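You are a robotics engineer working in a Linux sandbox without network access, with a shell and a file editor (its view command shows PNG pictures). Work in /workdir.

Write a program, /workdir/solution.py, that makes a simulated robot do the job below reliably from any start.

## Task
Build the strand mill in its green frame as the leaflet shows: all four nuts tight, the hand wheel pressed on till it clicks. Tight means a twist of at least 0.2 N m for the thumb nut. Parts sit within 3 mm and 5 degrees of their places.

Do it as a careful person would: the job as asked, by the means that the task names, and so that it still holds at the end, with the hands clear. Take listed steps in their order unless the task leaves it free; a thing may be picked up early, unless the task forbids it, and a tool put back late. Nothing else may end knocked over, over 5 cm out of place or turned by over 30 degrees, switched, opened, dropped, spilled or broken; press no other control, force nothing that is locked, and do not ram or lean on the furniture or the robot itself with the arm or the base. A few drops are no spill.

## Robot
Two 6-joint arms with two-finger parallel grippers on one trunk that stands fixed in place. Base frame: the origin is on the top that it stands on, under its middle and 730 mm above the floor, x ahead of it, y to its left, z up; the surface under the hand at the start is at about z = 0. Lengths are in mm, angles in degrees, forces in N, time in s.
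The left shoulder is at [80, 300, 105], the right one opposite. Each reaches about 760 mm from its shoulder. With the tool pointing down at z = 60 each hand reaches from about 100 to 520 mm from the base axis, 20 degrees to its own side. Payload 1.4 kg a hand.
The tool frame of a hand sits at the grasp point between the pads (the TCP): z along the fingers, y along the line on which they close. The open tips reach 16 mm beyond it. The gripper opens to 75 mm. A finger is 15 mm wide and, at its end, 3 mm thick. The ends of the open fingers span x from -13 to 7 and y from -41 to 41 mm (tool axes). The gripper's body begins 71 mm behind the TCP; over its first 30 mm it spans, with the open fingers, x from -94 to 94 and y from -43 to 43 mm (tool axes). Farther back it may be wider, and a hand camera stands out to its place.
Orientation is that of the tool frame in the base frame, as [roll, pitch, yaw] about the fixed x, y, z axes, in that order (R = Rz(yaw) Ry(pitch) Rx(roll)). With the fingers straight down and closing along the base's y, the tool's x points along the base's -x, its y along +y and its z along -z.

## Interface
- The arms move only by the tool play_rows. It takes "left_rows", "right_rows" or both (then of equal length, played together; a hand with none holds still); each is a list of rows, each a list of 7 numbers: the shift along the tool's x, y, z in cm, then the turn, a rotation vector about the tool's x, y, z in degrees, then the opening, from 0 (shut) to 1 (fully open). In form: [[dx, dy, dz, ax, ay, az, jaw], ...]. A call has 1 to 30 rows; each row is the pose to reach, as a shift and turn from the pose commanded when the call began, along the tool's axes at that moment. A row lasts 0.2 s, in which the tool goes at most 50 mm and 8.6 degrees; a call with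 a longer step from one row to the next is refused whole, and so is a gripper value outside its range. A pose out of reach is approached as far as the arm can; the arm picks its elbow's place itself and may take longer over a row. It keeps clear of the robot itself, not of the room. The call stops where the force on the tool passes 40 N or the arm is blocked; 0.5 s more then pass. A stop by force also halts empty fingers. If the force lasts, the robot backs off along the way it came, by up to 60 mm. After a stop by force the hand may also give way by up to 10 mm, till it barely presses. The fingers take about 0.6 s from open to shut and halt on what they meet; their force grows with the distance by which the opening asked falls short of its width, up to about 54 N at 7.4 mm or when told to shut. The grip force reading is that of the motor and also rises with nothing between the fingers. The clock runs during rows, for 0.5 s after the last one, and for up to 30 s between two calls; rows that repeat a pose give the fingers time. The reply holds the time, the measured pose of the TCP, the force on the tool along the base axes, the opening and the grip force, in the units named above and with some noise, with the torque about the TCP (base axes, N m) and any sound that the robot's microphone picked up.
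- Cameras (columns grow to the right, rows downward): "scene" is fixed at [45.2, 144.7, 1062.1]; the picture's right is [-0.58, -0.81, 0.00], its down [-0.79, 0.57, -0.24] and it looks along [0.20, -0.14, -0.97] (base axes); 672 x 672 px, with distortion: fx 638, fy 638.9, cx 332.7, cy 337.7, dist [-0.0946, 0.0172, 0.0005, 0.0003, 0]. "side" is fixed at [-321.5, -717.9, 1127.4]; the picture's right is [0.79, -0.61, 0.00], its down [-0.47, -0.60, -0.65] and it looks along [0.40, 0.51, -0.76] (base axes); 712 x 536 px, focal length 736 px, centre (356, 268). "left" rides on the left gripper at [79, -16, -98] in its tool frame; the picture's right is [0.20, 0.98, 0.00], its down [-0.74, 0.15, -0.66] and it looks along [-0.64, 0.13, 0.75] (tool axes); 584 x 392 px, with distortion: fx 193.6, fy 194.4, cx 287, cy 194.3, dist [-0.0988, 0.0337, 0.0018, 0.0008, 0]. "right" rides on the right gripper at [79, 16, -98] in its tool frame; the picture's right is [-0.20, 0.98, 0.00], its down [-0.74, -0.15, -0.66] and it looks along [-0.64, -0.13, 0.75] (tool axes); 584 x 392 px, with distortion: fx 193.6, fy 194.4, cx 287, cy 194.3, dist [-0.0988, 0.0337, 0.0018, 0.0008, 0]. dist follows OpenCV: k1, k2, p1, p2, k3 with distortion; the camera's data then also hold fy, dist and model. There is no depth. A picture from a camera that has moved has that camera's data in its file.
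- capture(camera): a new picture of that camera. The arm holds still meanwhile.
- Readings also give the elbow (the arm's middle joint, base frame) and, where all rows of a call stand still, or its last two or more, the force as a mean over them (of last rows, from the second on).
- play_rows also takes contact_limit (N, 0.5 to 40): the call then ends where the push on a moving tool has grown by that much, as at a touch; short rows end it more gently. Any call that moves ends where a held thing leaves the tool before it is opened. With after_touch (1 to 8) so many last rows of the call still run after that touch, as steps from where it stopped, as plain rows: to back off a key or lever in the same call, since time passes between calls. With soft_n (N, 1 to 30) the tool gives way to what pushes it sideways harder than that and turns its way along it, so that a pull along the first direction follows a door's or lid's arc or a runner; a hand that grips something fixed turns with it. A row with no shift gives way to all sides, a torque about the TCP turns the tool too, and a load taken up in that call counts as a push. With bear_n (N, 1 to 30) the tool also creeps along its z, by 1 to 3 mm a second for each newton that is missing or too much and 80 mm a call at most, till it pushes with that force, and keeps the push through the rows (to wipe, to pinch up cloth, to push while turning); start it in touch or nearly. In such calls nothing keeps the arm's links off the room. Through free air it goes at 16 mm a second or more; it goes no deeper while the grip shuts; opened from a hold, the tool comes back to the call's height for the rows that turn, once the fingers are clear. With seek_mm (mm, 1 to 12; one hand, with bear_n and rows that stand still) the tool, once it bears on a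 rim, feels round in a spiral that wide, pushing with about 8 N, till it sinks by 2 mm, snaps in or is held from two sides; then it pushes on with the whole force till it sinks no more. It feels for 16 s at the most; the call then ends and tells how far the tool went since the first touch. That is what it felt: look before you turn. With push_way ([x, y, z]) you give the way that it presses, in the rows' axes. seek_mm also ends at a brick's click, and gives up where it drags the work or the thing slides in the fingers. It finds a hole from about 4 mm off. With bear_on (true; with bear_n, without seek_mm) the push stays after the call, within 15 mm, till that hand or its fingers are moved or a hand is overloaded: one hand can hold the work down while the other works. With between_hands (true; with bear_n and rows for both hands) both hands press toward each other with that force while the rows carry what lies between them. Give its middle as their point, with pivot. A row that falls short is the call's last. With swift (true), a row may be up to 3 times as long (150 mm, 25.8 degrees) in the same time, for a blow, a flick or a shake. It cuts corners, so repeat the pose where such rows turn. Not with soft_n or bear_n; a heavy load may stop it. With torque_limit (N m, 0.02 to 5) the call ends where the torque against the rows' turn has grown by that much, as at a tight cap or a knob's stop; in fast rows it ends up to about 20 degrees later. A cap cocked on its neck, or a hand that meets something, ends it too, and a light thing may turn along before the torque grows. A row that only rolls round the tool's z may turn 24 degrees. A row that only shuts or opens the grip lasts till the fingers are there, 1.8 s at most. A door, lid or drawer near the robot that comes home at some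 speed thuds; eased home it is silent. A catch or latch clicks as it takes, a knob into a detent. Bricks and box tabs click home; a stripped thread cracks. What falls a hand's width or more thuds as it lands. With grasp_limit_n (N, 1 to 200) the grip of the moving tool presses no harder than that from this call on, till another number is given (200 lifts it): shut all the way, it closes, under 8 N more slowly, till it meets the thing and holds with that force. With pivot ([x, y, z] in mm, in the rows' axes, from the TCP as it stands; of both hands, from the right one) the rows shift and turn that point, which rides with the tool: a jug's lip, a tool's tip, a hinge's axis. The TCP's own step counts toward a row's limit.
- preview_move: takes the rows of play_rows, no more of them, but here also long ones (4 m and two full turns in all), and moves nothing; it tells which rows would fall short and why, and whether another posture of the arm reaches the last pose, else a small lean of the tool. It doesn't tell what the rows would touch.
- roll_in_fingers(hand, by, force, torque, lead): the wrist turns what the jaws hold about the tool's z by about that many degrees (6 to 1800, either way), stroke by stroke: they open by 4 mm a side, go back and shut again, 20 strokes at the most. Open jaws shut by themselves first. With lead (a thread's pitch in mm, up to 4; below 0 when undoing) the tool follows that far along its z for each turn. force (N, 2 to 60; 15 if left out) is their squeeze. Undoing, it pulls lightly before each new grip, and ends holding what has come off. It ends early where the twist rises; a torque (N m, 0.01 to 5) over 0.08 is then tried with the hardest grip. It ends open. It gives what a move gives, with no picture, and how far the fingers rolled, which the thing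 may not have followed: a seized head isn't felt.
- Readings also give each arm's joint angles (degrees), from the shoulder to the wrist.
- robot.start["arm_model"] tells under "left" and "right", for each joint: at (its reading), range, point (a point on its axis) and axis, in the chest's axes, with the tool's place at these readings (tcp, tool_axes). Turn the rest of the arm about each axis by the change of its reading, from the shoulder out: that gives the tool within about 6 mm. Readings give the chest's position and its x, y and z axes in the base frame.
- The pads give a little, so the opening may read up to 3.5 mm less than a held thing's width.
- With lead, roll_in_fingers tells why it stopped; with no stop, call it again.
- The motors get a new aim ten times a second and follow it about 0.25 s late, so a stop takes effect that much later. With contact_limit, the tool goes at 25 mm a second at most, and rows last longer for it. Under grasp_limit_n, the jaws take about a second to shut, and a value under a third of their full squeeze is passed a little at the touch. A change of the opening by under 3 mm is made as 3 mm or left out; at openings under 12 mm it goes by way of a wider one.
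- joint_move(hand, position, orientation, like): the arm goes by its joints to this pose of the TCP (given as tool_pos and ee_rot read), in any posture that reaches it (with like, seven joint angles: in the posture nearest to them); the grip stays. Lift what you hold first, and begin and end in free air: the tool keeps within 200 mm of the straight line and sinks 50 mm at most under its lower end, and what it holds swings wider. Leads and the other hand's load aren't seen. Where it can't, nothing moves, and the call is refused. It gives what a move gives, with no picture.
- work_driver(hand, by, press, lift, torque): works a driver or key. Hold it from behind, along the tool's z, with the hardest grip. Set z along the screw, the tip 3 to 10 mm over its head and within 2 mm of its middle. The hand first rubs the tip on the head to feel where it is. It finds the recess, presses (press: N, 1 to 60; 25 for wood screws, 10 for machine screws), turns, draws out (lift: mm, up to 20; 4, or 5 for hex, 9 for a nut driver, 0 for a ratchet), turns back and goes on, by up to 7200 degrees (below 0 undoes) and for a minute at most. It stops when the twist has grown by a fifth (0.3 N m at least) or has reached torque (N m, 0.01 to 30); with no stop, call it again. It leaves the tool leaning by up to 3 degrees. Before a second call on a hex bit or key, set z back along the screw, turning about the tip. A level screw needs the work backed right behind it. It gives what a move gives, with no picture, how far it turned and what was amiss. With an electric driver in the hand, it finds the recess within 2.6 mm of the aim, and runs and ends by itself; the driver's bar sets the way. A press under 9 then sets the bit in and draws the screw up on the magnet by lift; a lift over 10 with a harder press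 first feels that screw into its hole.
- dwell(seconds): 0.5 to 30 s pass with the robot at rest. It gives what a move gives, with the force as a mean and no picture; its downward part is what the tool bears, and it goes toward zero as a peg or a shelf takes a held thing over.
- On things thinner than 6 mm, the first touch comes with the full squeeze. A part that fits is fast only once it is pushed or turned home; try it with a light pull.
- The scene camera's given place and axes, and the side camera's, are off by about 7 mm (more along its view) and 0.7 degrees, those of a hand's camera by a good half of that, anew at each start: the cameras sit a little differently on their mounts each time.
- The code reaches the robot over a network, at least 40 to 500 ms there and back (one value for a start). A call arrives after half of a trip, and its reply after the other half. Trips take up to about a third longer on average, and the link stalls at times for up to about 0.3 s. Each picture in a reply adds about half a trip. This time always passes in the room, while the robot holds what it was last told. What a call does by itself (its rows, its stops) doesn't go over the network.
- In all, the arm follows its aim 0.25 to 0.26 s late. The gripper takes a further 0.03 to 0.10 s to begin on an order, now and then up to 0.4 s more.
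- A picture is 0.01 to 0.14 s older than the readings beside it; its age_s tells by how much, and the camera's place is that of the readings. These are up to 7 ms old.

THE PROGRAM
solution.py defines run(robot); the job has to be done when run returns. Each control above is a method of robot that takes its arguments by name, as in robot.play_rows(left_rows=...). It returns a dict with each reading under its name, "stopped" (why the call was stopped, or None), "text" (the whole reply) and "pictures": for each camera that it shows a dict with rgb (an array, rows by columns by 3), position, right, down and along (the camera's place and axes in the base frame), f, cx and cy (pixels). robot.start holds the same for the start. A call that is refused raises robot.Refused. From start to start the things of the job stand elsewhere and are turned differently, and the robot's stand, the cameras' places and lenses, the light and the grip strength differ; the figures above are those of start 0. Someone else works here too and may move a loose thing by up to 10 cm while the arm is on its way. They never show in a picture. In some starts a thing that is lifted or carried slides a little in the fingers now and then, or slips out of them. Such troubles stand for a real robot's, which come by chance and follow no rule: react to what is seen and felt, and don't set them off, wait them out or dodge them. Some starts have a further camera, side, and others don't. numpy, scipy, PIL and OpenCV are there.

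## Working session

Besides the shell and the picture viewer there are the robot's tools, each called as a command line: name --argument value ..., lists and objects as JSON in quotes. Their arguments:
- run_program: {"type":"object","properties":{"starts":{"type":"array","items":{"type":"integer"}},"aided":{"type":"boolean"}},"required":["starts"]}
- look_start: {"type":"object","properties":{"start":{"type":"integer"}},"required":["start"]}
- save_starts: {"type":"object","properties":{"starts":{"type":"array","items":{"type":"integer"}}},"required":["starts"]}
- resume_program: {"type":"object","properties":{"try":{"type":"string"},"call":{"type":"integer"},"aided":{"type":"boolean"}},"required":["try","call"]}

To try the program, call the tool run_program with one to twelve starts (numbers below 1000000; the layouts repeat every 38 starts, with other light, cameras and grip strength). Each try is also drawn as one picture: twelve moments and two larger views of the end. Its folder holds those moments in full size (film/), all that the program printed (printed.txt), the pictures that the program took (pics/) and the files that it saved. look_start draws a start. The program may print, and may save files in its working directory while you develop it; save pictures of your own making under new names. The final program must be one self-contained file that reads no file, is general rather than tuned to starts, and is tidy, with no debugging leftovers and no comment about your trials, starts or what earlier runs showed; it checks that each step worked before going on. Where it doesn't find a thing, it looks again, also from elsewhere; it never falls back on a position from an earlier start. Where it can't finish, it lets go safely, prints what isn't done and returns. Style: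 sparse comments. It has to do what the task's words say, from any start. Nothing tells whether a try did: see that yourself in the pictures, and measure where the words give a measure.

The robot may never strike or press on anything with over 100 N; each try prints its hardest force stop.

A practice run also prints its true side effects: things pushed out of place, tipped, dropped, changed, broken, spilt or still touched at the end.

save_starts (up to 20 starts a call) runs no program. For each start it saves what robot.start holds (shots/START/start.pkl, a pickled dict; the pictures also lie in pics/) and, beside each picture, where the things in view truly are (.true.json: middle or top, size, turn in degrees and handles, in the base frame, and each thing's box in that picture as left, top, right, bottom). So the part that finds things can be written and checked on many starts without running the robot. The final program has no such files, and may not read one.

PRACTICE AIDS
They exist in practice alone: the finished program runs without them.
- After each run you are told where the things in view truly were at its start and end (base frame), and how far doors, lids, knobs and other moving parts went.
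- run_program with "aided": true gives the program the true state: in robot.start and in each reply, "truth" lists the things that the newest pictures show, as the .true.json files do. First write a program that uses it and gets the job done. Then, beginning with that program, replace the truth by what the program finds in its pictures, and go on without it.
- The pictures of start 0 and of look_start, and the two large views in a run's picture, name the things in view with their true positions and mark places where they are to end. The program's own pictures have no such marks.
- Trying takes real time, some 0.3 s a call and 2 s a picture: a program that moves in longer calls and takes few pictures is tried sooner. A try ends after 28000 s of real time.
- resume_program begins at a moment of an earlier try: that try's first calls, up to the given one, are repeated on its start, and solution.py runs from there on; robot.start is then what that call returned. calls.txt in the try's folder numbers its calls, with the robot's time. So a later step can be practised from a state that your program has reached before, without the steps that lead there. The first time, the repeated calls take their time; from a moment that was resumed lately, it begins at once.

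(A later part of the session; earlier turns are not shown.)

run_program --starts '[129,177,116,122,135,120,112,131]' --aided true

```text
start 129: the program ran to its end; ended at 1824 s after 1184 calls; force stops 0; side effects: none; picture: runs/044_start129/film.png
truly, at the start (base frame, mm): brass bearing block middle [213.0, 319.0, 13.0], turned -75.0 degrees; black spacer block middle [165.0, 196.0, 16.0], turned -173.0 degrees; brass bearing block middle [304.0, 315.0, 13.0], turned -91.0 degrees; brass bearing block middle [106.0, 563.0, 13.0], turned 44.0 degrees; black spacer block middle [372.0, 114.0, 16.0], turned -91.0 degrees; brass bearing block middle [227.0, 372.0, 13.0], turned -68.0 degrees; steel roller middle [203.0, 484.0, 25.0], turned 0.0 degrees; red rubber roller middle [267.0, 495.0, 25.0], turned 0.0 degrees; clamp bar middle [315.0, 4.0, 18.0], turned -90.0 degrees; clamp bar middle [315.0, -54.0, 18.0], turned -90.0 degrees; blue strand guide middle [285.0, -160.0, 46.0], turned -90.0 degrees; thumb nut middle [339.0, -110.0, 8.0], turned -60.0 degrees; thumb nut middle [18.0, -170.0, 8.0], turned -52.0 degrees; thumb nut middle [390.0, -41.0, 8.0], turned -113.0 degrees; thumb nut middle [380.0, 209.0, 8.0], turned -92.0 degrees; wooden hand wheel middle [187.0, -6.0, 16.0], turned -169.0 degrees
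truly, at the end (base frame, mm): brass bearing block middle [285.0, 115.0, 58.0], turned -90.0 degrees; black spacer block middle [285.0, 115.0, 87.0], turned 90.0 degrees; brass bearing block middle [285.0, 205.0, 115.0], turned -90.0 degrees; brass bearing block middle [285.0, 205.0, 58.0], turned -90.0 degrees; black spacer block middle [285.0, 205.0, 87.0], turned 90.0 degrees; brass bearing block middle [285.0, 115.0, 115.0], turned -90.0 degrees; steel roller middle [285.0, 151.0, 71.0], turned 180.0 degrees; red rubber roller middle [285.0, 159.0, 102.0], turned 180.0 degrees; clamp bar middle [285.0, 115.0, 132.0], turned -89.0 degrees; clamp bar middle [285.0, 205.0, 132.0], turned -91.0 degrees; blue strand guide middle [227.0, 160.0, 57.0], turned -90.0 degrees; thumb nut middle [259.0, 205.0, 144.0], turned -35.0 degrees; thumb nut middle [259.0, 115.0, 144.0], turned -30.0 degrees; thumb nut middle [311.0, 205.0, 144.0], turned -148.0 degrees; thumb nut middle [311.0, 115.0, 144.0], turned -47.0 degrees; wooden hand wheel middle [285.0, 81.0, 71.0], turned 180.0 degrees
set down brass block [ 72.81 242.25] -3 96
set down steel roller [ 72.81 242.25] -5 159
set down spacer block [ 72.81 242.25] -3 276
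set down thumb nut [-149.55 -233.99] -7 963
peck front right thumb nut [0. 0.] [ 1.56 -0.86] 0.5 1001
peck front right thumb nut [0. 1.] [1.23 1.37] 0.1 1005
peck front right thumb nut [-1.  0.] [0.05 1.56] 0.4 1009
peck hand wheel [0. 0.] [ 3.2  -1.24] -2.5 1126
peck hand wheel [ 0.5 -1. ] [ 5.69 -4.87] -3.1 1132
!sound 1147 snap
done 16 of 16
calls 1184 cpu 83

start 177: the program ran to its end; ended at 1889 s after 1018 calls; force stops 0; side effects: none; picture: runs/044_start177/film.png
truly, at the start (base frame, mm): brass bearing block middle [218.0, 230.0, 13.0], turned 91.0 degrees; black spacer block middle [392.0, 310.0, 16.0], turned 59.0 degrees; brass bearing block middle [382.0, 243.0, 13.0], turned -111.0 degrees; brass bearing block middle [494.0, 355.0, 13.0], turned 31.0 degrees; black spacer block middle [197.0, 174.0, 16.0], turned -4.0 degrees; brass bearing block middle [269.0, 298.0, 13.0], turned -73.0 degrees; steel roller middle [253.0, 434.0, 25.0], turned 0.0 degrees; red rubber roller middle [317.0, 445.0, 25.0], turned 0.0 degrees; clamp bar middle [365.0, -46.0, 18.0], turned -90.0 degrees; clamp bar middle [365.0, -104.0, 18.0], turned -90.0 degrees; blue strand guide middle [335.0, -210.0, 46.0], turned -90.0 degrees; thumb nut middle [409.0, 143.0, 8.0], turned 43.0 degrees; thumb nut middle [458.0, -182.0, 8.0], turned -117.0 degrees; thumb nut middle [121.0, 126.0, 8.0], turned -97.0 degrees; thumb nut middle [119.0, -216.0, 8.0], turned 158.0 degrees; wooden hand wheel middle [423.0, -305.0, 16.0], turned 149.0 degrees
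truly, at the end (base frame, mm): brass bearing block middle [335.0, 155.0, 58.0], turned 90.0 degrees; black spacer block middle [335.0, 65.0, 87.0], turned 90.0 degrees; brass bearing block middle [335.0, 65.0, 115.0], turned -90.0 degrees; brass bearing block middle [335.0, 65.0, 58.0], turned 90.0 degrees; black spacer block middle [335.0, 155.0, 87.0], turned 90.0 degrees; brass bearing block middle [335.0, 155.0, 115.0], turned -90.0 degrees; steel roller middle [335.0, 101.0, 71.0], turned 0.0 degrees; red rubber roller middle [335.0, 111.0, 102.0], turned -180.0 degrees; clamp bar middle [335.0, 155.0, 132.0], turned -91.0 degrees; clamp bar middle [335.0, 64.0, 132.0], turned -90.0 degrees; blue strand guide middle [277.0, 110.0, 57.0], turned -90.0 degrees; thumb nut middle [361.0, 155.0, 144.0], turned 139.0 degrees; thumb nut middle [361.0, 65.0, 144.0], turned 175.0 degrees; thumb nut middle [309.0, 155.0, 144.0], turned -142.0 degrees; thumb nut middle [309.0, 65.0, 144.0], turned -88.0 degrees; wooden hand wheel middle [336.0, 31.0, 71.0], turned -180.0 degrees
set down steel roller [-159.65 -179.59] -3 121
TROUBLE 655 there is no way to take a thumb nut
set down thumb nut [-184.34 -104.49] -3 703
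TROUBLE 827 there is no way to take a thumb nut
!sound 987 snap
done 16 of 16
calls 1018 cpu 305

start 116: the program ran to its end; ended at 1843 s after 909 calls; force stops 0; side effects: none; picture: runs/044_start116/film.png
truly, at the start (base frame, mm): brass bearing block middle [434.0, 122.0, 13.0], turned -44.0 degrees; black spacer block middle [218.0, 12.0, 16.0], turned 135.0 degrees; brass bearing block middle [395.0, 69.0, 13.0], turned -75.0 degrees; brass bearing block middle [126.0, 199.0, 13.0], turned 156.0 degrees; black spacer block middle [197.0, 216.0, 16.0], turned 43.0 degrees; brass bearing block middle [266.0, 72.0, 13.0], turned -121.0 degrees; steel roller middle [253.0, 234.0, 25.0], turned 0.0 degrees; red rubber roller middle [317.0, 245.0, 25.0], turned 0.0 degrees; clamp bar middle [365.0, -246.0, 18.0], turned -90.0 degrees; clamp bar middle [365.0, -304.0, 18.0], turned -90.0 degrees; blue strand guide middle [335.0, -410.0, 46.0], turned -90.0 degrees; thumb nut middle [143.0, -104.0, 8.0], turned 18.0 degrees; thumb nut middle [348.0, 77.0, 8.0], turned -86.0 degrees; thumb nut middle [281.0, -356.0, 8.0], turned -56.0 degrees; thumb nut middle [218.0, -92.0, 8.0], turned 145.0 degrees; wooden hand wheel middle [417.0, -420.0, 16.0], turned 51.0 degrees
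truly, at the end (base frame, mm): brass bearing block middle [335.0, -45.0, 58.0], turned -90.0 degrees; black spacer block middle [335.0, -135.0, 87.0], turned 89.0 degrees; brass bearing block middle [335.0, -45.0, 115.0], turned -90.0 degrees; brass bearing block middle [335.0, -135.0, 58.0], turned -91.0 degrees; black spacer block middle [335.0, -45.0, 87.0], turned -90.0 degrees; brass bearing block middle [335.0, -135.0, 115.0], turned 90.0 degrees; steel roller middle [335.0, -99.0, 71.0], turned 180.0 degrees; red rubber roller middle [335.0, -90.0, 102.0], turned 180.0 degrees; clamp bar middle [334.0, -46.0, 132.0], turned -90.0 degrees; clamp bar middle [335.0, -135.0, 132.0], turned -90.0 degrees; blue strand guide middle [276.0, -90.0, 57.0], turned 90.0 degrees; thumb nut middle [309.0, -135.0, 144.0], turned -27.0 degrees; thumb nut middle [309.0, -45.0, 144.0], turned -113.0 degrees; thumb nut middle [361.0, -135.0, 144.0], turned -10.0 degrees; thumb nut middle [361.0, -45.0, 144.0], turned 79.0 degrees; wooden hand wheel middle [334.0, -169.0, 71.0], turned 180.0 degrees
set down brass block [-198.84  129.53] -3 91
!sound 870 snap
peck strand guide [0. 0.] [-0.56 -0.3 ] -3.6 898
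done 16 of 16
calls 909 cpu 57

start 122: the program ran to its end; ended at 2171 s after 1088 calls; force stops 0; side effects: none; picture: runs/044_start122/film.png
truly, at the start (base frame, mm): brass bearing block middle [204.0, 147.0, 13.0], turned -18.0 degrees; black spacer block middle [80.0, 31.0, 16.0], turned 96.0 degrees; brass bearing block middle [427.0, 162.0, 13.0], turned -77.0 degrees; brass bearing block middle [243.0, 210.0, 13.0], turned -139.0 degrees; black spacer block middle [353.0, 135.0, 16.0], turned 112.0 degrees; brass bearing block middle [302.0, 142.0, 13.0], turned -105.0 degrees; steel roller middle [253.0, 334.0, 25.0], turned 0.0 degrees; red rubber roller middle [317.0, 345.0, 25.0], turned 0.0 degrees; clamp bar middle [365.0, -146.0, 18.0], turned -90.0 degrees; clamp bar middle [365.0, -204.0, 18.0], turned -90.0 degrees; blue strand guide middle [335.0, -310.0, 46.0], turned -90.0 degrees; thumb nut middle [212.0, -5.0, 8.0], turned -124.0 degrees; thumb nut middle [146.0, -157.0, 8.0], turned 114.0 degrees; thumb nut middle [272.0, -111.0, 8.0], turned 152.0 degrees; thumb nut middle [475.0, -214.0, 8.0], turned -71.0 degrees; wooden hand wheel middle [404.0, -81.0, 16.0], turned -131.0 degrees
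truly, at the end (base frame, mm): brass bearing block middle [335.0, 55.0, 58.0], turned 90.0 degrees; black spacer block middle [335.0, -35.0, 87.0], turned -91.0 degrees; brass bearing block middle [335.0, -35.0, 115.0], turned -90.0 degrees; brass bearing block middle [335.0, -35.0, 58.0], turned 89.0 degrees; black spacer block middle [335.0, 55.0, 87.0], turned 90.0 degrees; brass bearing block middle [335.0, 55.0, 115.0], turned -90.0 degrees; steel roller middle [335.0, 1.0, 71.0], turned 180.0 degrees; red rubber roller middle [335.0, 11.0, 102.0], turned 180.0 degrees; clamp bar middle [336.0, 56.0, 132.0], turned -90.0 degrees; clamp bar middle [336.0, -36.0, 132.0], turned -90.0 degrees; blue strand guide middle [276.0, 10.0, 57.0], turned 90.0 degrees; thumb nut middle [361.0, 55.0, 144.0], turned -76.0 degrees; thumb nut middle [361.0, -35.0, 144.0], turned 180.0 degrees; thumb nut middle [309.0, 55.0, 144.0], turned 121.0 degrees; thumb nut middle [309.0, -35.0, 144.0], turned -116.0 degrees; wooden hand wheel middle [335.0, -69.0, 71.0], turned 180.0 degrees
set down brass block [-182.94   47.08] -5 83
doubt upper left brass block 0.52 n64 [ 0.19  0.46 11.12] 298
doubt upper left brass block 0.18 n18 [ 0.3  -0.03  1.62] 300
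doubt upper left brass block 0.27 n28 [ 0.13 -0.12  6.41] 302
TROUBLE 302 the upper left brass block is not in its place
TROUBLE 954 the hand wheel does not click
slid hand wheel 957 [-0.21 -0.2  -1.87 -1.11 -3.49  1.15]
set down hand wheel [ -81.98 -177.49] -5 966
!sound 1047 snap
peck strand guide [0. 0.] [-0.49 -1.18] -2.3 1076
done 16 of 16
calls 1088 cpu 63

start 135: the program ran to its end; ended at 1660 s after 1021 calls; force stops 0; side effects: none; picture: runs/044_start135/film.png
truly, at the start (base frame, mm): brass bearing block middle [376.0, 400.0, 13.0], turned 77.0 degrees; black spacer block middle [114.0, 165.0, 16.0], turned 74.0 degrees; brass bearing block middle [389.0, 306.0, 13.0], turned -92.0 degrees; brass bearing block middle [52.0, 468.0, 13.0], turned -152.0 degrees; black spacer block middle [154.0, 279.0, 16.0], turned 19.0 degrees; brass bearing block middle [271.0, 273.0, 13.0], turned -100.0 degrees; steel roller middle [203.0, 484.0, 25.0], turned 0.0 degrees; red rubber roller middle [267.0, 495.0, 25.0], turned 0.0 degrees; clamp bar middle [315.0, 4.0, 18.0], turned -90.0 degrees; clamp bar middle [315.0, -54.0, 18.0], turned -90.0 degrees; blue strand guide middle [285.0, -160.0, 46.0], turned -90.0 degrees; thumb nut middle [173.0, 25.0, 8.0], turned -79.0 degrees; thumb nut middle [378.0, -190.0, 8.0], turned -154.0 degrees; thumb nut middle [85.0, 18.0, 8.0], turned 93.0 degrees; thumb nut middle [114.0, -41.0, 8.0], turned 143.0 degrees; wooden hand wheel middle [214.0, -66.0, 16.0], turned -81.0 degrees
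truly, at the end (base frame, mm): brass bearing block middle [285.0, 205.0, 58.0], turned 90.0 degrees; black spacer block middle [285.0, 205.0, 87.0], turned 90.0 degrees; brass bearing block middle [285.0, 205.0, 115.0], turned -90.0 degrees; brass bearing block middle [285.0, 115.0, 58.0], turned 90.0 degrees; black spacer block middle [285.0, 115.0, 87.0], turned -90.0 degrees; brass bearing block middle [285.0, 115.0, 115.0], turned -90.0 degrees; steel roller middle [285.0, 151.0, 71.0], turned 180.0 degrees; red rubber roller middle [285.0, 161.0, 102.0], turned 180.0 degrees; clamp bar middle [284.0, 114.0, 132.0], turned -90.0 degrees; clamp bar middle [284.0, 205.0, 132.0], turned -90.0 degrees; blue strand guide middle [227.0, 160.0, 57.0], turned -90.0 degrees; thumb nut middle [311.0, 205.0, 144.0], turned -44.0 degrees; thumb nut middle [259.0, 205.0, 144.0], turned -131.0 degrees; thumb nut middle [259.0, 115.0, 144.0], turned -153.0 degrees; thumb nut middle [311.0, 115.0, 144.0], turned -143.0 degrees; wooden hand wheel middle [285.0, 81.0, 71.0], turned 180.0 degrees
TROUBLE 39 the brass block does not lie as it did
forget brass block [ 92.08 242.79  13.  ] 46
part brass block [  0.58 241.06  13.  ] 167 1.0 0.22 0.70 46
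set down steel roller [ 82.95 243.17] -5 177
set down spacer block [-67.18 193.55] -5 299
!sound 987 snap
done 16 of 16
calls 1021 cpu 61

start 120: the program ran to its end; ended at 1728 s after 1019 calls; force stops 0; side effects: none; picture: runs/044_start120/film.png
truly, at the start (base frame, mm): brass bearing block middle [463.0, 211.0, 13.0], turned -123.0 degrees; black spacer block middle [174.0, 417.0, 16.0], turned -83.0 degrees; brass bearing block middle [283.0, 307.0, 13.0], turned -60.0 degrees; brass bearing block middle [192.0, 173.0, 13.0], turned 66.0 degrees; black spacer block middle [89.0, 42.0, 16.0], turned 113.0 degrees; brass bearing block middle [398.0, 242.0, 13.0], turned -61.0 degrees; steel roller middle [253.0, 434.0, 25.0], turned 0.0 degrees; red rubber roller middle [317.0, 445.0, 25.0], turned 0.0 degrees; clamp bar middle [365.0, -46.0, 18.0], turned -90.0 degrees; clamp bar middle [365.0, -104.0, 18.0], turned -90.0 degrees; blue strand guide middle [335.0, -210.0, 46.0], turned -90.0 degrees; thumb nut middle [199.0, 241.0, 8.0], turned 136.0 degrees; thumb nut middle [461.0, 9.0, 8.0], turned -106.0 degrees; thumb nut middle [427.0, 138.0, 8.0], turned 138.0 degrees; thumb nut middle [215.0, 41.0, 8.0], turned 57.0 degrees; wooden hand wheel middle [105.0, -84.0, 16.0], turned 95.0 degrees
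truly, at the end (base frame, mm): brass bearing block middle [335.0, 155.0, 58.0], turned -90.0 degrees; black spacer block middle [335.0, 65.0, 87.0], turned -90.0 degrees; brass bearing block middle [335.0, 155.0, 115.0], turned -90.0 degrees; brass bearing block middle [335.0, 65.0, 58.0], turned 90.0 degrees; black spacer block middle [335.0, 155.0, 87.0], turned -90.0 degrees; brass bearing block middle [335.0, 65.0, 115.0], turned 90.0 degrees; steel roller middle [335.0, 101.0, 71.0], turned -180.0 degrees; red rubber roller middle [335.0, 111.0, 102.0], turned 180.0 degrees; clamp bar middle [334.0, 155.0, 132.0], turned -90.0 degrees; clamp bar middle [336.0, 65.0, 132.0], turned -90.0 degrees; blue strand guide middle [277.0, 110.0, 57.0], turned -90.0 degrees; thumb nut middle [361.0, 65.0, 144.0], turned 35.0 degrees; thumb nut middle [361.0, 155.0, 144.0], turned -161.0 degrees; thumb nut middle [309.0, 65.0, 144.0], turned -160.0 degrees; thumb nut middle [309.0, 155.0, 144.0], turned 15.0 degrees; wooden hand wheel middle [336.0, 31.0, 71.0], turned 0.0 degrees
set down spacer block [-208.05  -72.37] -3 188
set down brass block [ 36.85 182.63] -5 308
peck back left thumb nut [0. 0.] [ 0.19 -0.22] 1.1 568
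peck back left thumb nut [-1.  1.] [-0.95  0.89] 0.2 572
!sound 980 snap
done 16 of 16
calls 1019 cpu 55

start 112: the program ran to its end; ended at 931 s after 563 calls; force stops 0; side effects: none; picture: runs/044_start112/film.png
truly, at the start (base frame, mm): brass bearing block middle [434.0, 199.0, 13.0], turned -113.0 degrees; black spacer block middle [108.0, -58.0, 16.0], turned 174.0 degrees; brass bearing block middle [314.0, 135.0, 13.0], turned -57.0 degrees; brass bearing block middle [181.0, 45.0, 13.0], turned -45.0 degrees; black spacer block middle [184.0, 201.0, 16.0], turned -37.0 degrees; brass bearing block middle [425.0, 102.0, 13.0], turned -68.0 degrees; steel roller middle [253.0, 334.0, 25.0], turned 0.0 degrees; red rubber roller middle [317.0, 345.0, 25.0], turned 0.0 degrees; clamp bar middle [365.0, -146.0, 18.0], turned -90.0 degrees; clamp bar middle [365.0, -204.0, 18.0], turned -90.0 degrees; blue strand guide middle [335.0, -310.0, 46.0], turned -90.0 degrees; thumb nut middle [198.0, -65.0, 8.0], turned -39.0 degrees; thumb nut middle [73.0, 66.0, 8.0], turned -141.0 degrees; thumb nut middle [205.0, 150.0, 8.0], turned -87.0 degrees; thumb nut middle [466.0, -220.0, 8.0], turned 12.0 degrees; wooden hand wheel middle [68.0, -138.0, 16.0], turned 54.0 degrees
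truly, at the end (base frame, mm): brass bearing block middle [335.0, 55.0, 58.0], turned -90.0 degrees; black spacer block middle [335.0, -35.0, 87.0], turned 90.0 degrees; brass bearing block middle [314.0, 135.0, 13.0], turned -57.0 degrees; brass bearing block middle [335.0, -35.0, 58.0], turned -90.0 degrees; black spacer block middle [335.0, 55.0, 87.0], turned -90.0 degrees; brass bearing block middle [425.0, 102.0, 13.0], turned -68.0 degrees; steel roller middle [335.0, -1.0, 71.0], turned -180.0 degrees; red rubber roller middle [438.0, 344.0, 15.0], turned 180.0 degrees; clamp bar middle [365.0, -146.0, 18.0], turned -90.0 degrees; clamp bar middle [365.0, -204.0, 18.0], turned -90.0 degrees; blue strand guide middle [335.0, -310.0, 46.0], turned -90.0 degrees; thumb nut middle [198.0, -65.0, 8.0], turned -39.0 degrees; thumb nut middle [73.0, 66.0, 8.0], turned -141.0 degrees; thumb nut middle [205.0, 150.0, 8.0], turned -87.0 degrees; thumb nut middle [466.0, -220.0, 8.0], turned 12.0 degrees; wooden hand wheel middle [68.0, -138.0, 16.0], turned 54.0 degrees
TROUBLE 175 the left hand does not get to the spacer block
TROUBLE 185 the left hand does not get to the spacer block
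TROUBLE 196 the left hand does not get to the spacer block
TROUBLE 207 the left hand does not get to the spacer block
TROUBLE 216 the left hand does not get to the spacer block
TROUBLE 226 the left hand does not get to the spacer block
set down spacer block [-197.19    7.41] -3 255
TROUBLE 267 the left hand does not get to the spacer block
TROUBLE 320 the left hand does not get to the red roller
TROUBLE 329 the left hand does not get to the red roller
TROUBLE 338 the left hand does not get to the red roller
TROUBLE 347 the left hand does not get to the red roller
TROUBLE 356 the left hand does not get to the red roller
TROUBLE 365 the left hand does not get to the red roller
peck red roller [0. 0.] [-2.69  1.95] 2.4 446
peck red roller [ 0.5 -0.5] [-1.56  1.1 ] 3.4 449
peck red roller [1.  0.5] [-1.73  1.57] 3.8 452
peck red roller [-0.5 -1. ] [-2.8   0.47] 3.7 455
peck red roller [ 1. -1.] [-1.89  0.83] 3.7 458
peck red roller [0.5 1. ] [-1.74  1.41] 4.5 461
peck red roller [ 0.  -1.5] [-2.58 -0.36] 4.6 464
peck red roller [1.5 0. ] [-0.82  0.47] 5.1 467
peck red roller [1.  1.5] [-1.12  2.9 ] 3.6 470
peck red roller [ 1.5 -1. ] [-0.34  0.54] 3.6 473
peck red roller [ 0.5 -2. ] [-1.01 -0.23] 4.1 476
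peck red roller [2.  0.5] [0.03 1.15] 4.1 479
peck red roller [ 2.  -0.5] [0.1  1.35] 3.4 482
peck red roller [ 1. -2.] [-0.75 -0.44] 3.6 485
peck red roller [-1.  -2.5] [-2.11 -1.89] 3.3 488
peck red roller [ 2.  -1.5] [ 0.55 -0.38] 5.2 491
peck red roller [2.  1.5] [0.13 2.81] 2.4 494
peck red roller [3. 0.] [1.93 1.7 ] 3.7 497
TROUBLE 498 the red roller does not go in
set down red roller [101.42 333.69] 3 507
TROUBLE 518 the left hand does not get to the red roller
TROUBLE 526 the left hand does not get to the red roller
TROUBLE 534 the left hand does not get to the red roller
TROUBLE 543 the left hand does not get to the red roller
TROUBLE 552 the left hand does not get to the red roller
TROUBLE 561 the left hand does not get to the red roller
GAVE UP the left hand does not get to the red roller
done 5 of 16
calls 563 cpu 62

start 131: the program ran to its end; ended at 1642 s after 1062 calls; force stops 0; side effects: none; picture: runs/044_start131/film.png
truly, at the start (base frame, mm): brass bearing block middle [458.0, 30.0, 13.0], turned 165.0 degrees; black spacer block middle [269.0, 127.0, 16.0], turned -66.0 degrees; brass bearing block middle [350.0, 119.0, 13.0], turned -94.0 degrees; brass bearing block middle [292.0, 177.0, 13.0], turned -142.0 degrees; black spacer block middle [192.0, -103.0, 16.0], turned -64.0 degrees; brass bearing block middle [423.0, 172.0, 13.0], turned -87.0 degrees; steel roller middle [253.0, 334.0, 25.0], turned 0.0 degrees; red rubber roller middle [317.0, 345.0, 25.0], turned 0.0 degrees; clamp bar middle [365.0, -146.0, 18.0], turned -90.0 degrees; clamp bar middle [365.0, -204.0, 18.0], turned -90.0 degrees; blue strand guide middle [335.0, -310.0, 46.0], turned -90.0 degrees; thumb nut middle [76.0, -163.0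, 8.0], turned 110.0 degrees; thumb nut middle [181.0, -18.0, 8.0], turned -10.0 degrees; thumb nut middle [483.0, -296.0, 8.0], turned 11.0 degrees; thumb nut middle [384.0, -354.0, 8.0], turned 10.0 degrees; wooden hand wheel middle [418.0, -79.0, 16.0], turned 32.0 degrees
truly, at the end (base frame, mm): brass bearing block middle [335.0, -35.0, 58.0], turned 90.0 degrees; black spacer block middle [335.0, 55.0, 87.0], turned -90.0 degrees; brass bearing block middle [335.0, -35.0, 115.0], turned -90.0 degrees; brass bearing block middle [335.0, 55.0, 58.0], turned -90.0 degrees; black spacer block middle [335.0, -35.0, 87.0], turned -90.0 degrees; brass bearing block middle [335.0, 55.0, 115.0], turned -90.0 degrees; steel roller middle [335.0, 1.0, 71.0], turned -180.0 degrees; red rubber roller middle [335.0, 9.0, 102.0], turned 180.0 degrees; clamp bar middle [335.0, 56.0, 132.0], turned -90.0 degrees; clamp bar middle [336.0, -35.0, 132.0], turned -90.0 degrees; blue strand guide middle [277.0, 10.0, 57.0], turned 90.0 degrees; thumb nut middle [361.0, 55.0, 144.0], turned 27.0 degrees; thumb nut middle [361.0, -35.0, 144.0], turned -101.0 degrees; thumb nut middle [309.0, -35.0, 144.0], turned -86.0 degrees; thumb nut middle [309.0, 55.0, 144.0], turned -6.0 degrees; wooden hand wheel middle [336.0, -69.0, 71.0], turned -180.0 degrees
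peck red roller [0. 0.] [ 0.39 -0.41] 1.0 215
peck front left thumb nut [0. 0.] [ 0.67 -0.05] 0.3 702
set down thumb nut [-188.93   -6.84] -3 873
!sound 1022 snap
peck strand guide [0. 0.] [-0.08  0.13] -1.7 1051
done 16 of 16
calls 1062 cpu 62
```

```bash
cd /workdir/dev; wc -l geo.py see.py parts.py chain.py room.py find.py arm.py bench.py plan.py job.py; cat arm.py
```

```text
   128 geo.py
   284 see.py
   121 parts.py
    96 chain.py
    74 room.py
   191 find.py
   260 arm.py
   409 bench.py
   269 plan.py
   557 job.py
  2389 total

# ---------------------------------------------------------------- one arm

class Trouble(Exception):
    """A step did not go as it should."""


class Barred(Trouble):
    """The robot would not take the arm all the way."""


class Arm:
    """Moves an arm in the mill's axes, and learns from its pictures how the hand differs from its readings."""

    # Doubt in: the foot, the hand on its flange, what is left over nearby; per joint offset, sag, gain and play.
    DOUBT = np.array([(16, 16, 6, 0.8, 0.8, 1.5), (1.5, 1.5, 1.5, 0.4, 0.4, 0.7), (0.5, 0.5, 0.5, 0.15, 0.15, 0.15),
                      (1, 2, 2, 2, 2, 2), (0, 0.25, 0.3, 0.4, 1.5, 0), (0.2, 1, 0.4, 0.4, 1, 0.2),
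                      (0.04, 0.02, 0.02, 0.02, 0.04, 0.02)], float).ravel()
    USUAL = np.array([0, 10, 0, -30, 0, 0.0])

    def __init__(self, robot, name):
        self.robot, self.name, self.side = robot, name, 1 if name == "left" else -1
        x, y, _ = np.add(robot.start["arm_model"][name]["point"][0], robot.start["chest position"])
        self.base = self.origin = flat(x, y)
        self.x, self.P = np.zeros(42), np.diag(self.DOUBT ** 2)
        self.x[[36, 40]] = -0.07
        self.q, self.play, self.trim = None, np.zeros(6), np.zeros(6)
        self.part = self.grip = self.width = self.refuge = self.trying = None
        self.sounds, self.snags = [], []
        self.parked = np.array([62.0 * self.side, -5, -25, -19, 0, 0])
        self.note(robot.start)
        self.aim, self.jaw, self.adrift = self.read, self.gap, False
        shot = Shot(robot.start["pictures"][name])
        self.lens = self.listed_lens = inv(self.read) @ shot.T
        self.find_fingers(shot)

    def find_fingers(self, shot):
        T, doubt = inv(self.listed_lens), adjoint(self.listed_lens) @ spread(4, 0.4)
        fingers = [s for side in (-1, 1) for s in placed(FINGERS[side][:3], pose(EY * side * self.gap / 2))]
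        scene = [(fingers, T), ([box((-94, 4), pm(60), (-101, -60), "finger")], T)]
        fit = Fit(shot, scene, 0, doubt, (16, 10, 6, 4, 3, 2, 2))
        print(self.name, 'fingers %.2f' % fit.score, inv(fit.T)[:3, 3] - self.listed_lens[:3, 3])  #D
        if fit.score > 0.3:
            self.lens = inv(fit.T)

    def note(self, reply):
        self.reply, self.gap = reply, reply[self.name + "_finger_gap"]
        self.force = np.array(reply.get(self.name + "_mean force", reply[self.name + "_ft_force"]), float)
        self.sounds += [reply["heard"]] if reply.get("heard") else []
        self.torque = np.array(reply[self.name + "_wrist_torque"], float)
        turned = Rotation.from_euler("xyz", reply[self.name + "_ee_rot"], degrees=True).as_matrix()
        self.moved_to(pose(reply[self.name + "_tool_pos"], turned))

    def moved_to(self, read):
        q = joints(inv(self.base) @ read)
        if self.q is not None:
            step = q - self.q
            self.play = np.clip(self.play + np.sign(step) * np.maximum(np.abs(step) - 0.06, 0) / 0.08, -1, 1)
            keep = np.ones(42)
            keep[12:18] = np.exp(-norm(step) / 25)
            self.x *= keep
            self.P = self.P * np.outer(keep, keep) + np.diag((1 - keep ** 2) * self.DOUBT ** 2)
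        self.read, self.q = read, q

    def bend(self, q, x):
        """What to add to read joint angles."""
        offset, sag, gain, play = np.moveaxis(x[..., 18:].reshape(*x.shape[:-1], 4, 6), -2, 0)
        torque = gravity(q, self.part.kind.mass if self.part else 0) - (0, 8, 5.5, 0.3, 0, 0)
        return offset + sag * torque + gain * np.radians(q - self.USUAL) + play * self.play

    def tool_for(self, x):
        return self.origin @ twist(x[..., :6]) @ chain(self.q + self.bend(self.q, x))[..., 6, :, :] @ twist(
            x[..., 6:12] + x[..., 12:18])

    @property
    def tool(self):
        return self.tool_for(self.x)

    @property
    def foot(self):
        return self.origin @ twist(self.x[:6])

    @property
    def aimed(self):
        return joints(inv(self.base) @ self.aim)

    def solve(self, tools, rough=False):
        """The readings at which the hand would truly be in these poses."""
        true = joints(inv(self.foot) @ tools @ inv(twist(self.x[6:12] + self.x[12:18])))
        if rough:
            return true - self.x[18:24] - self.x[30:36] * np.radians(true - self.USUAL)
        return true - self.bend(true - self.bend(true, self.x), self.x)

    def body(self, parked=False):
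        links = self.foot @ chain(self.parked if parked else joints(inv(self.foot) @ self.tool))
        return [(LIMBS[k], links[k]) for k in range(5)] + hand_scene(links[6], self.gap) + [(WRIST, links[6])]

    def rows(self, poses, jaws):
        steps = untwist(inv(self.aim) @ poses) * (0.1, 0.1, 0.1, 1, 1, 1)
        return {self.name + "_rows": np.c_[steps, np.clip(np.broadcast_to(jaws, len(steps)) / 75, 0, 1)].tolist()}

    def run(self, qs, jaws=None, **options):
        """Plays one row for each set of joint angles."""
        jaws = np.full(len(qs), self.jaw) if jaws is None else jaws
        poses = self.base @ chain(qs)[:, 6]
        for k in range(0, len(poses), 30):
            moves = np.abs(untwist(inv(self.aim) @ poses[k:k + 30])).max() > 0.05
            try:
                self.note(self.robot.play_rows(**self.rows(poses[k:k + 30], jaws[k:k + 30]), **options))
            except self.robot.Refused as refusal:
                raise Trouble(f"the {self.name} arm refused a move: {refusal}") from refusal
            self.aim, self.jaw = poses[k:k + 30][-1], jaws[k:k + 30][-1]
            stopped = self.reply["stopped"]
            if stopped:
                self.aim, self.trim, self.adrift = self.read, np.zeros(6), True
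                if "torque_limit" in options and "torque" in stopped:
                    return True
                raise Trouble(f"the {self.name} arm {stopped}")
            if moves and any("out of reach" in key for key in self.reply):
                self.aim_here()
                raise Barred(f"the {self.name} arm fell short")
            if self.part and self.jaw == 0 and not self.holds():
                raise Trouble(f"the {self.part.kind.name} slipped out")
        return False

    def aim_here(self):
        """Makes the pose where the hand is the commanded one; after a stop that is known only roughly."""
        self.aim, self.trim, self.adrift = self.read, np.zeros(6), True
        turn = Rotation.from_matrix(self.aim[:3, :3]).as_euler("xyz", degrees=True)
        with contextlib.suppress(self.robot.Refused):
            self.note(self.robot.joint_move(hand=self.name, position=self.aim[:3, 3].tolist(),
                                            orientation=turn.tolist(), like=self.reply[self.name + "_joint angles"]))
            self.adrift = False

    def follow(self, qs, pace=42, **options):
        """Goes along a line of joint angles at so many mm a row, and more gently near its ends."""
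        qs = np.vstack([self.aimed, np.clip(qs, LOWEST - (0, 20, 10, 0, 0, 0) + 0.3, HIGHEST - 0.3)])
        qs = np.vstack([qs[0]] + [np.linspace(a, b, int(np.abs(b - a).max()) + 2)[1:] for a, b in zip(qs, qs[1:])])
        tools = chain(qs)[:, 6]
        steps = untwist(inv(tools[:-1]) @ tools[1:])
        length, angle = norm(steps[:, :3], axis=1), norm(steps[:, 3:], axis=1)
        gone = np.cumsum(length + angle)
        speed = np.minimum(pace, 6 + 0.7 * np.minimum(gone, gone[-1] - gone))
        clock = np.r_[0, np.cumsum(np.maximum(length / speed, angle / np.minimum(8, speed / 2)) + 1e-6)]
        ticks = np.linspace(0, clock[-1], int(clock[-1]) + 2)[1:]
        rows = np.column_stack([np.interp(ticks, clock, column) for column in qs.T])
        return self.run(np.vstack([rows, rows[-1]]), **options)

    def slide(self, goal, pace=20, **options):
        """Moves the hand straight to a pose."""
        start = self.tool
        step = untwist(inv(start) @ goal)
        shares = np.linspace(0, 1, int(norm(step) / 8) + 2)[1:, None]
        return self.follow(self.solve(start @ twist(step * shares)) + self.trim, pace, **options)

    def reach(self, goal, within=1.0, tries=4, pace=20):
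        """Slides to a pose and makes up for what the joints lack; gives what is left."""
        for k in range(tries):
            try:
                self.slide(goal, pace)
            except Barred:
                say('barred', self.robot.n, untwist(inv(goal) @ self.tool))  #D
                return untwist(inv(goal) @ self.tool)
            miss = untwist(inv(goal) @ self.tool)
            if max(norm(miss[:3]), norm(miss[3:]) * 0.7) < within or k == tries - 1:
                return miss
            self.trim = np.clip(self.trim + 0.7 / (1 + k / 2) * (self.solve(goal) - self.q), -3, 3)

    def set_jaw(self, gap, rows=2, **options):
        return self.run(np.tile(self.aimed, (rows, 1)), np.full(rows, float(gap)), **options)

    def own_room(self, q, gap):
        """How far the hand stays from where the robot may bar it, and from where it is sure to: round each foot and
        round its own upper arm."""
        links, span = chain(q), 2 * abs(self.base[1, 3])
        points = np.array([(0, 1, 7), (0, -1, 7), (78, -20 * self.side, -136), (-29, 0, -67)])
        points = carry(links[..., 6, :, :], points + np.multiply.outer(gap, np.outer((0.5, -0.5, 0, 0), EY)))
        upper = carry(inv(links[..., 1, :, :]), points)
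        points[..., 1] = (points[..., 1] + span / 2) % span - span / 2
        rods = ((upper, EZ * 9, EZ * 264, 11), (points, EZ * 0, EZ * 116, 0), (points, (0, -85, 23), (0, 85, 23), 18))
        radii = np.array([71, 71, 82, 129])
        arm, *feet = [(norm(p - np.clip(p, lo, hi), axis=-1) + thin - radii).min(-1) for p, lo, hi, thin in rods]
        return [np.minimum(arm, np.minimum(*feet) + doubt) for doubt in (0, 22)]

    def allows(self, tools, gap, spare=0):
        """Whether the robot would take the hand through these poses, with so many mm to spare on all sides."""
        if self.own_room(self.solve(tools, rough=True), gap)[0].min() > 25:
            return True
        ways = (EX, EY, -EX, -EY) if spare else (EX,)
        tools = np.array([shifted(T, spare * way) for T in tools for way in ways])
        qs = self.solve(tools[::-1 - len(tools) // 23][::-1])
        arch = np.outer(np.sin(np.arange(1, 9) / 2.9), (0, -25, 0, 0, 0, 0))
        lead = np.linspace(self.aimed, qs[0], 9)[1:] + arch
        try:
            text = self.robot.preview_move(**self.rows(self.base @ chain(np.vstack([lead, qs]))[:, 6], gap))["text"]
        except self.robot.Refused:
            say('preview refused', traceback.format_exc()[-150:])  #D
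            return True
        short = re.search(r"fall short: row ([\d, ]+)", text)
        return not short or int(short[1].split(",")[-1]) <= len(lead)

    def qualms(self, tools):
        """A cost for poses near those that have given trouble."""
        return sum(12 * (norm(tools[..., :3, 3] - snag[:3, 3], axis=-1) < 25)
                   * ramp((tools[..., :3, :3] * snag[:3, :3]).sum((-1, -2)), 2.7, 3) for snag in self.snags)

    def bearing(self, point):
        x, y, _ = point - self.foot[:3, 3]
        return np.degrees(np.arctan2(y, x))

    def is_parked(self):
        return np.abs(self.q - self.parked).max() < 10

    def holds(self):
        return self.gap > min(self.width - 4.5, self.width / 2)

    def back_out(self):
        """Draws the hand back, the way it went in, to where it last was free."""
        if self.refuge:
            point, way = self.refuge
            depth = (self.tool[:3, 3] - point) @ way
            if depth > 2:
                self.slide(shifted(self.tool, -way * depth), 10)

    def look(self):
        shot = Shot(self.robot.capture(camera=self.name)["pictures"][self.name])
        self.moved_to(shot.T @ inv(self.listed_lens))
        shot.T = self.tool @ self.lens
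        return shot

    def in_view(self, held=True):
        """What of the hand, and in it, the camera sees."""
        T = inv(self.lens)
        return hand_scene(T, self.gap) + ([(self.part.kind.solids, T @ self.grip)] if self.part and held else [])

    def sight(self, shot, solids, T, others, reaches, free=np.zeros((6, 1)), start=None, least=0.3):
        """Fits a thing, free to have the given twists, and learns from it; the fit gets the thing's pose."""
        def seen(x, at):
            return inv(self.tool_for(x) @ self.lens) @ at

        expected = seen(self.x, T)
        H = untwist(inv(expected) @ seen(self.x + 0.01 * np.eye(42), T)).T / 0.01
        noise = spread(0.25, 0.08) ** 2
        S = H @ self.P @ H.T + free @ free.T + noise
        fit = Fit(shot, [(solids, expected if start is None else start)] + list(others), 0,
                  np.linalg.cholesky(S), reaches, expected)
        fit.place = shot.T @ fit.T
        fit.good = fit.score > (least / 2.5 if fit.agree > 0.6 else least) and fit.count > 12 and fit.surprise < 9
        if fit.good:
            pull, x = np.zeros(6), self.x
            for _ in range(3):
                fit.place = T @ twist(free @ free.T @ pull)
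                pull += np.linalg.solve(S, untwist(inv(seen(x, fit.place)) @ fit.T) - noise @ pull)
                x = self.x + self.P @ H.T @ pull
            info = fit.info * min(1, 80 / fit.count)
            gain = self.P @ H.T
            self.x, self.P = x, self.P - gain @ info @ inv(np.eye(6) + S @ info) @ gain.T
            self.P = (self.P + self.P.T) / 2
            shot.T = self.tool @ self.lens
        return fit
```

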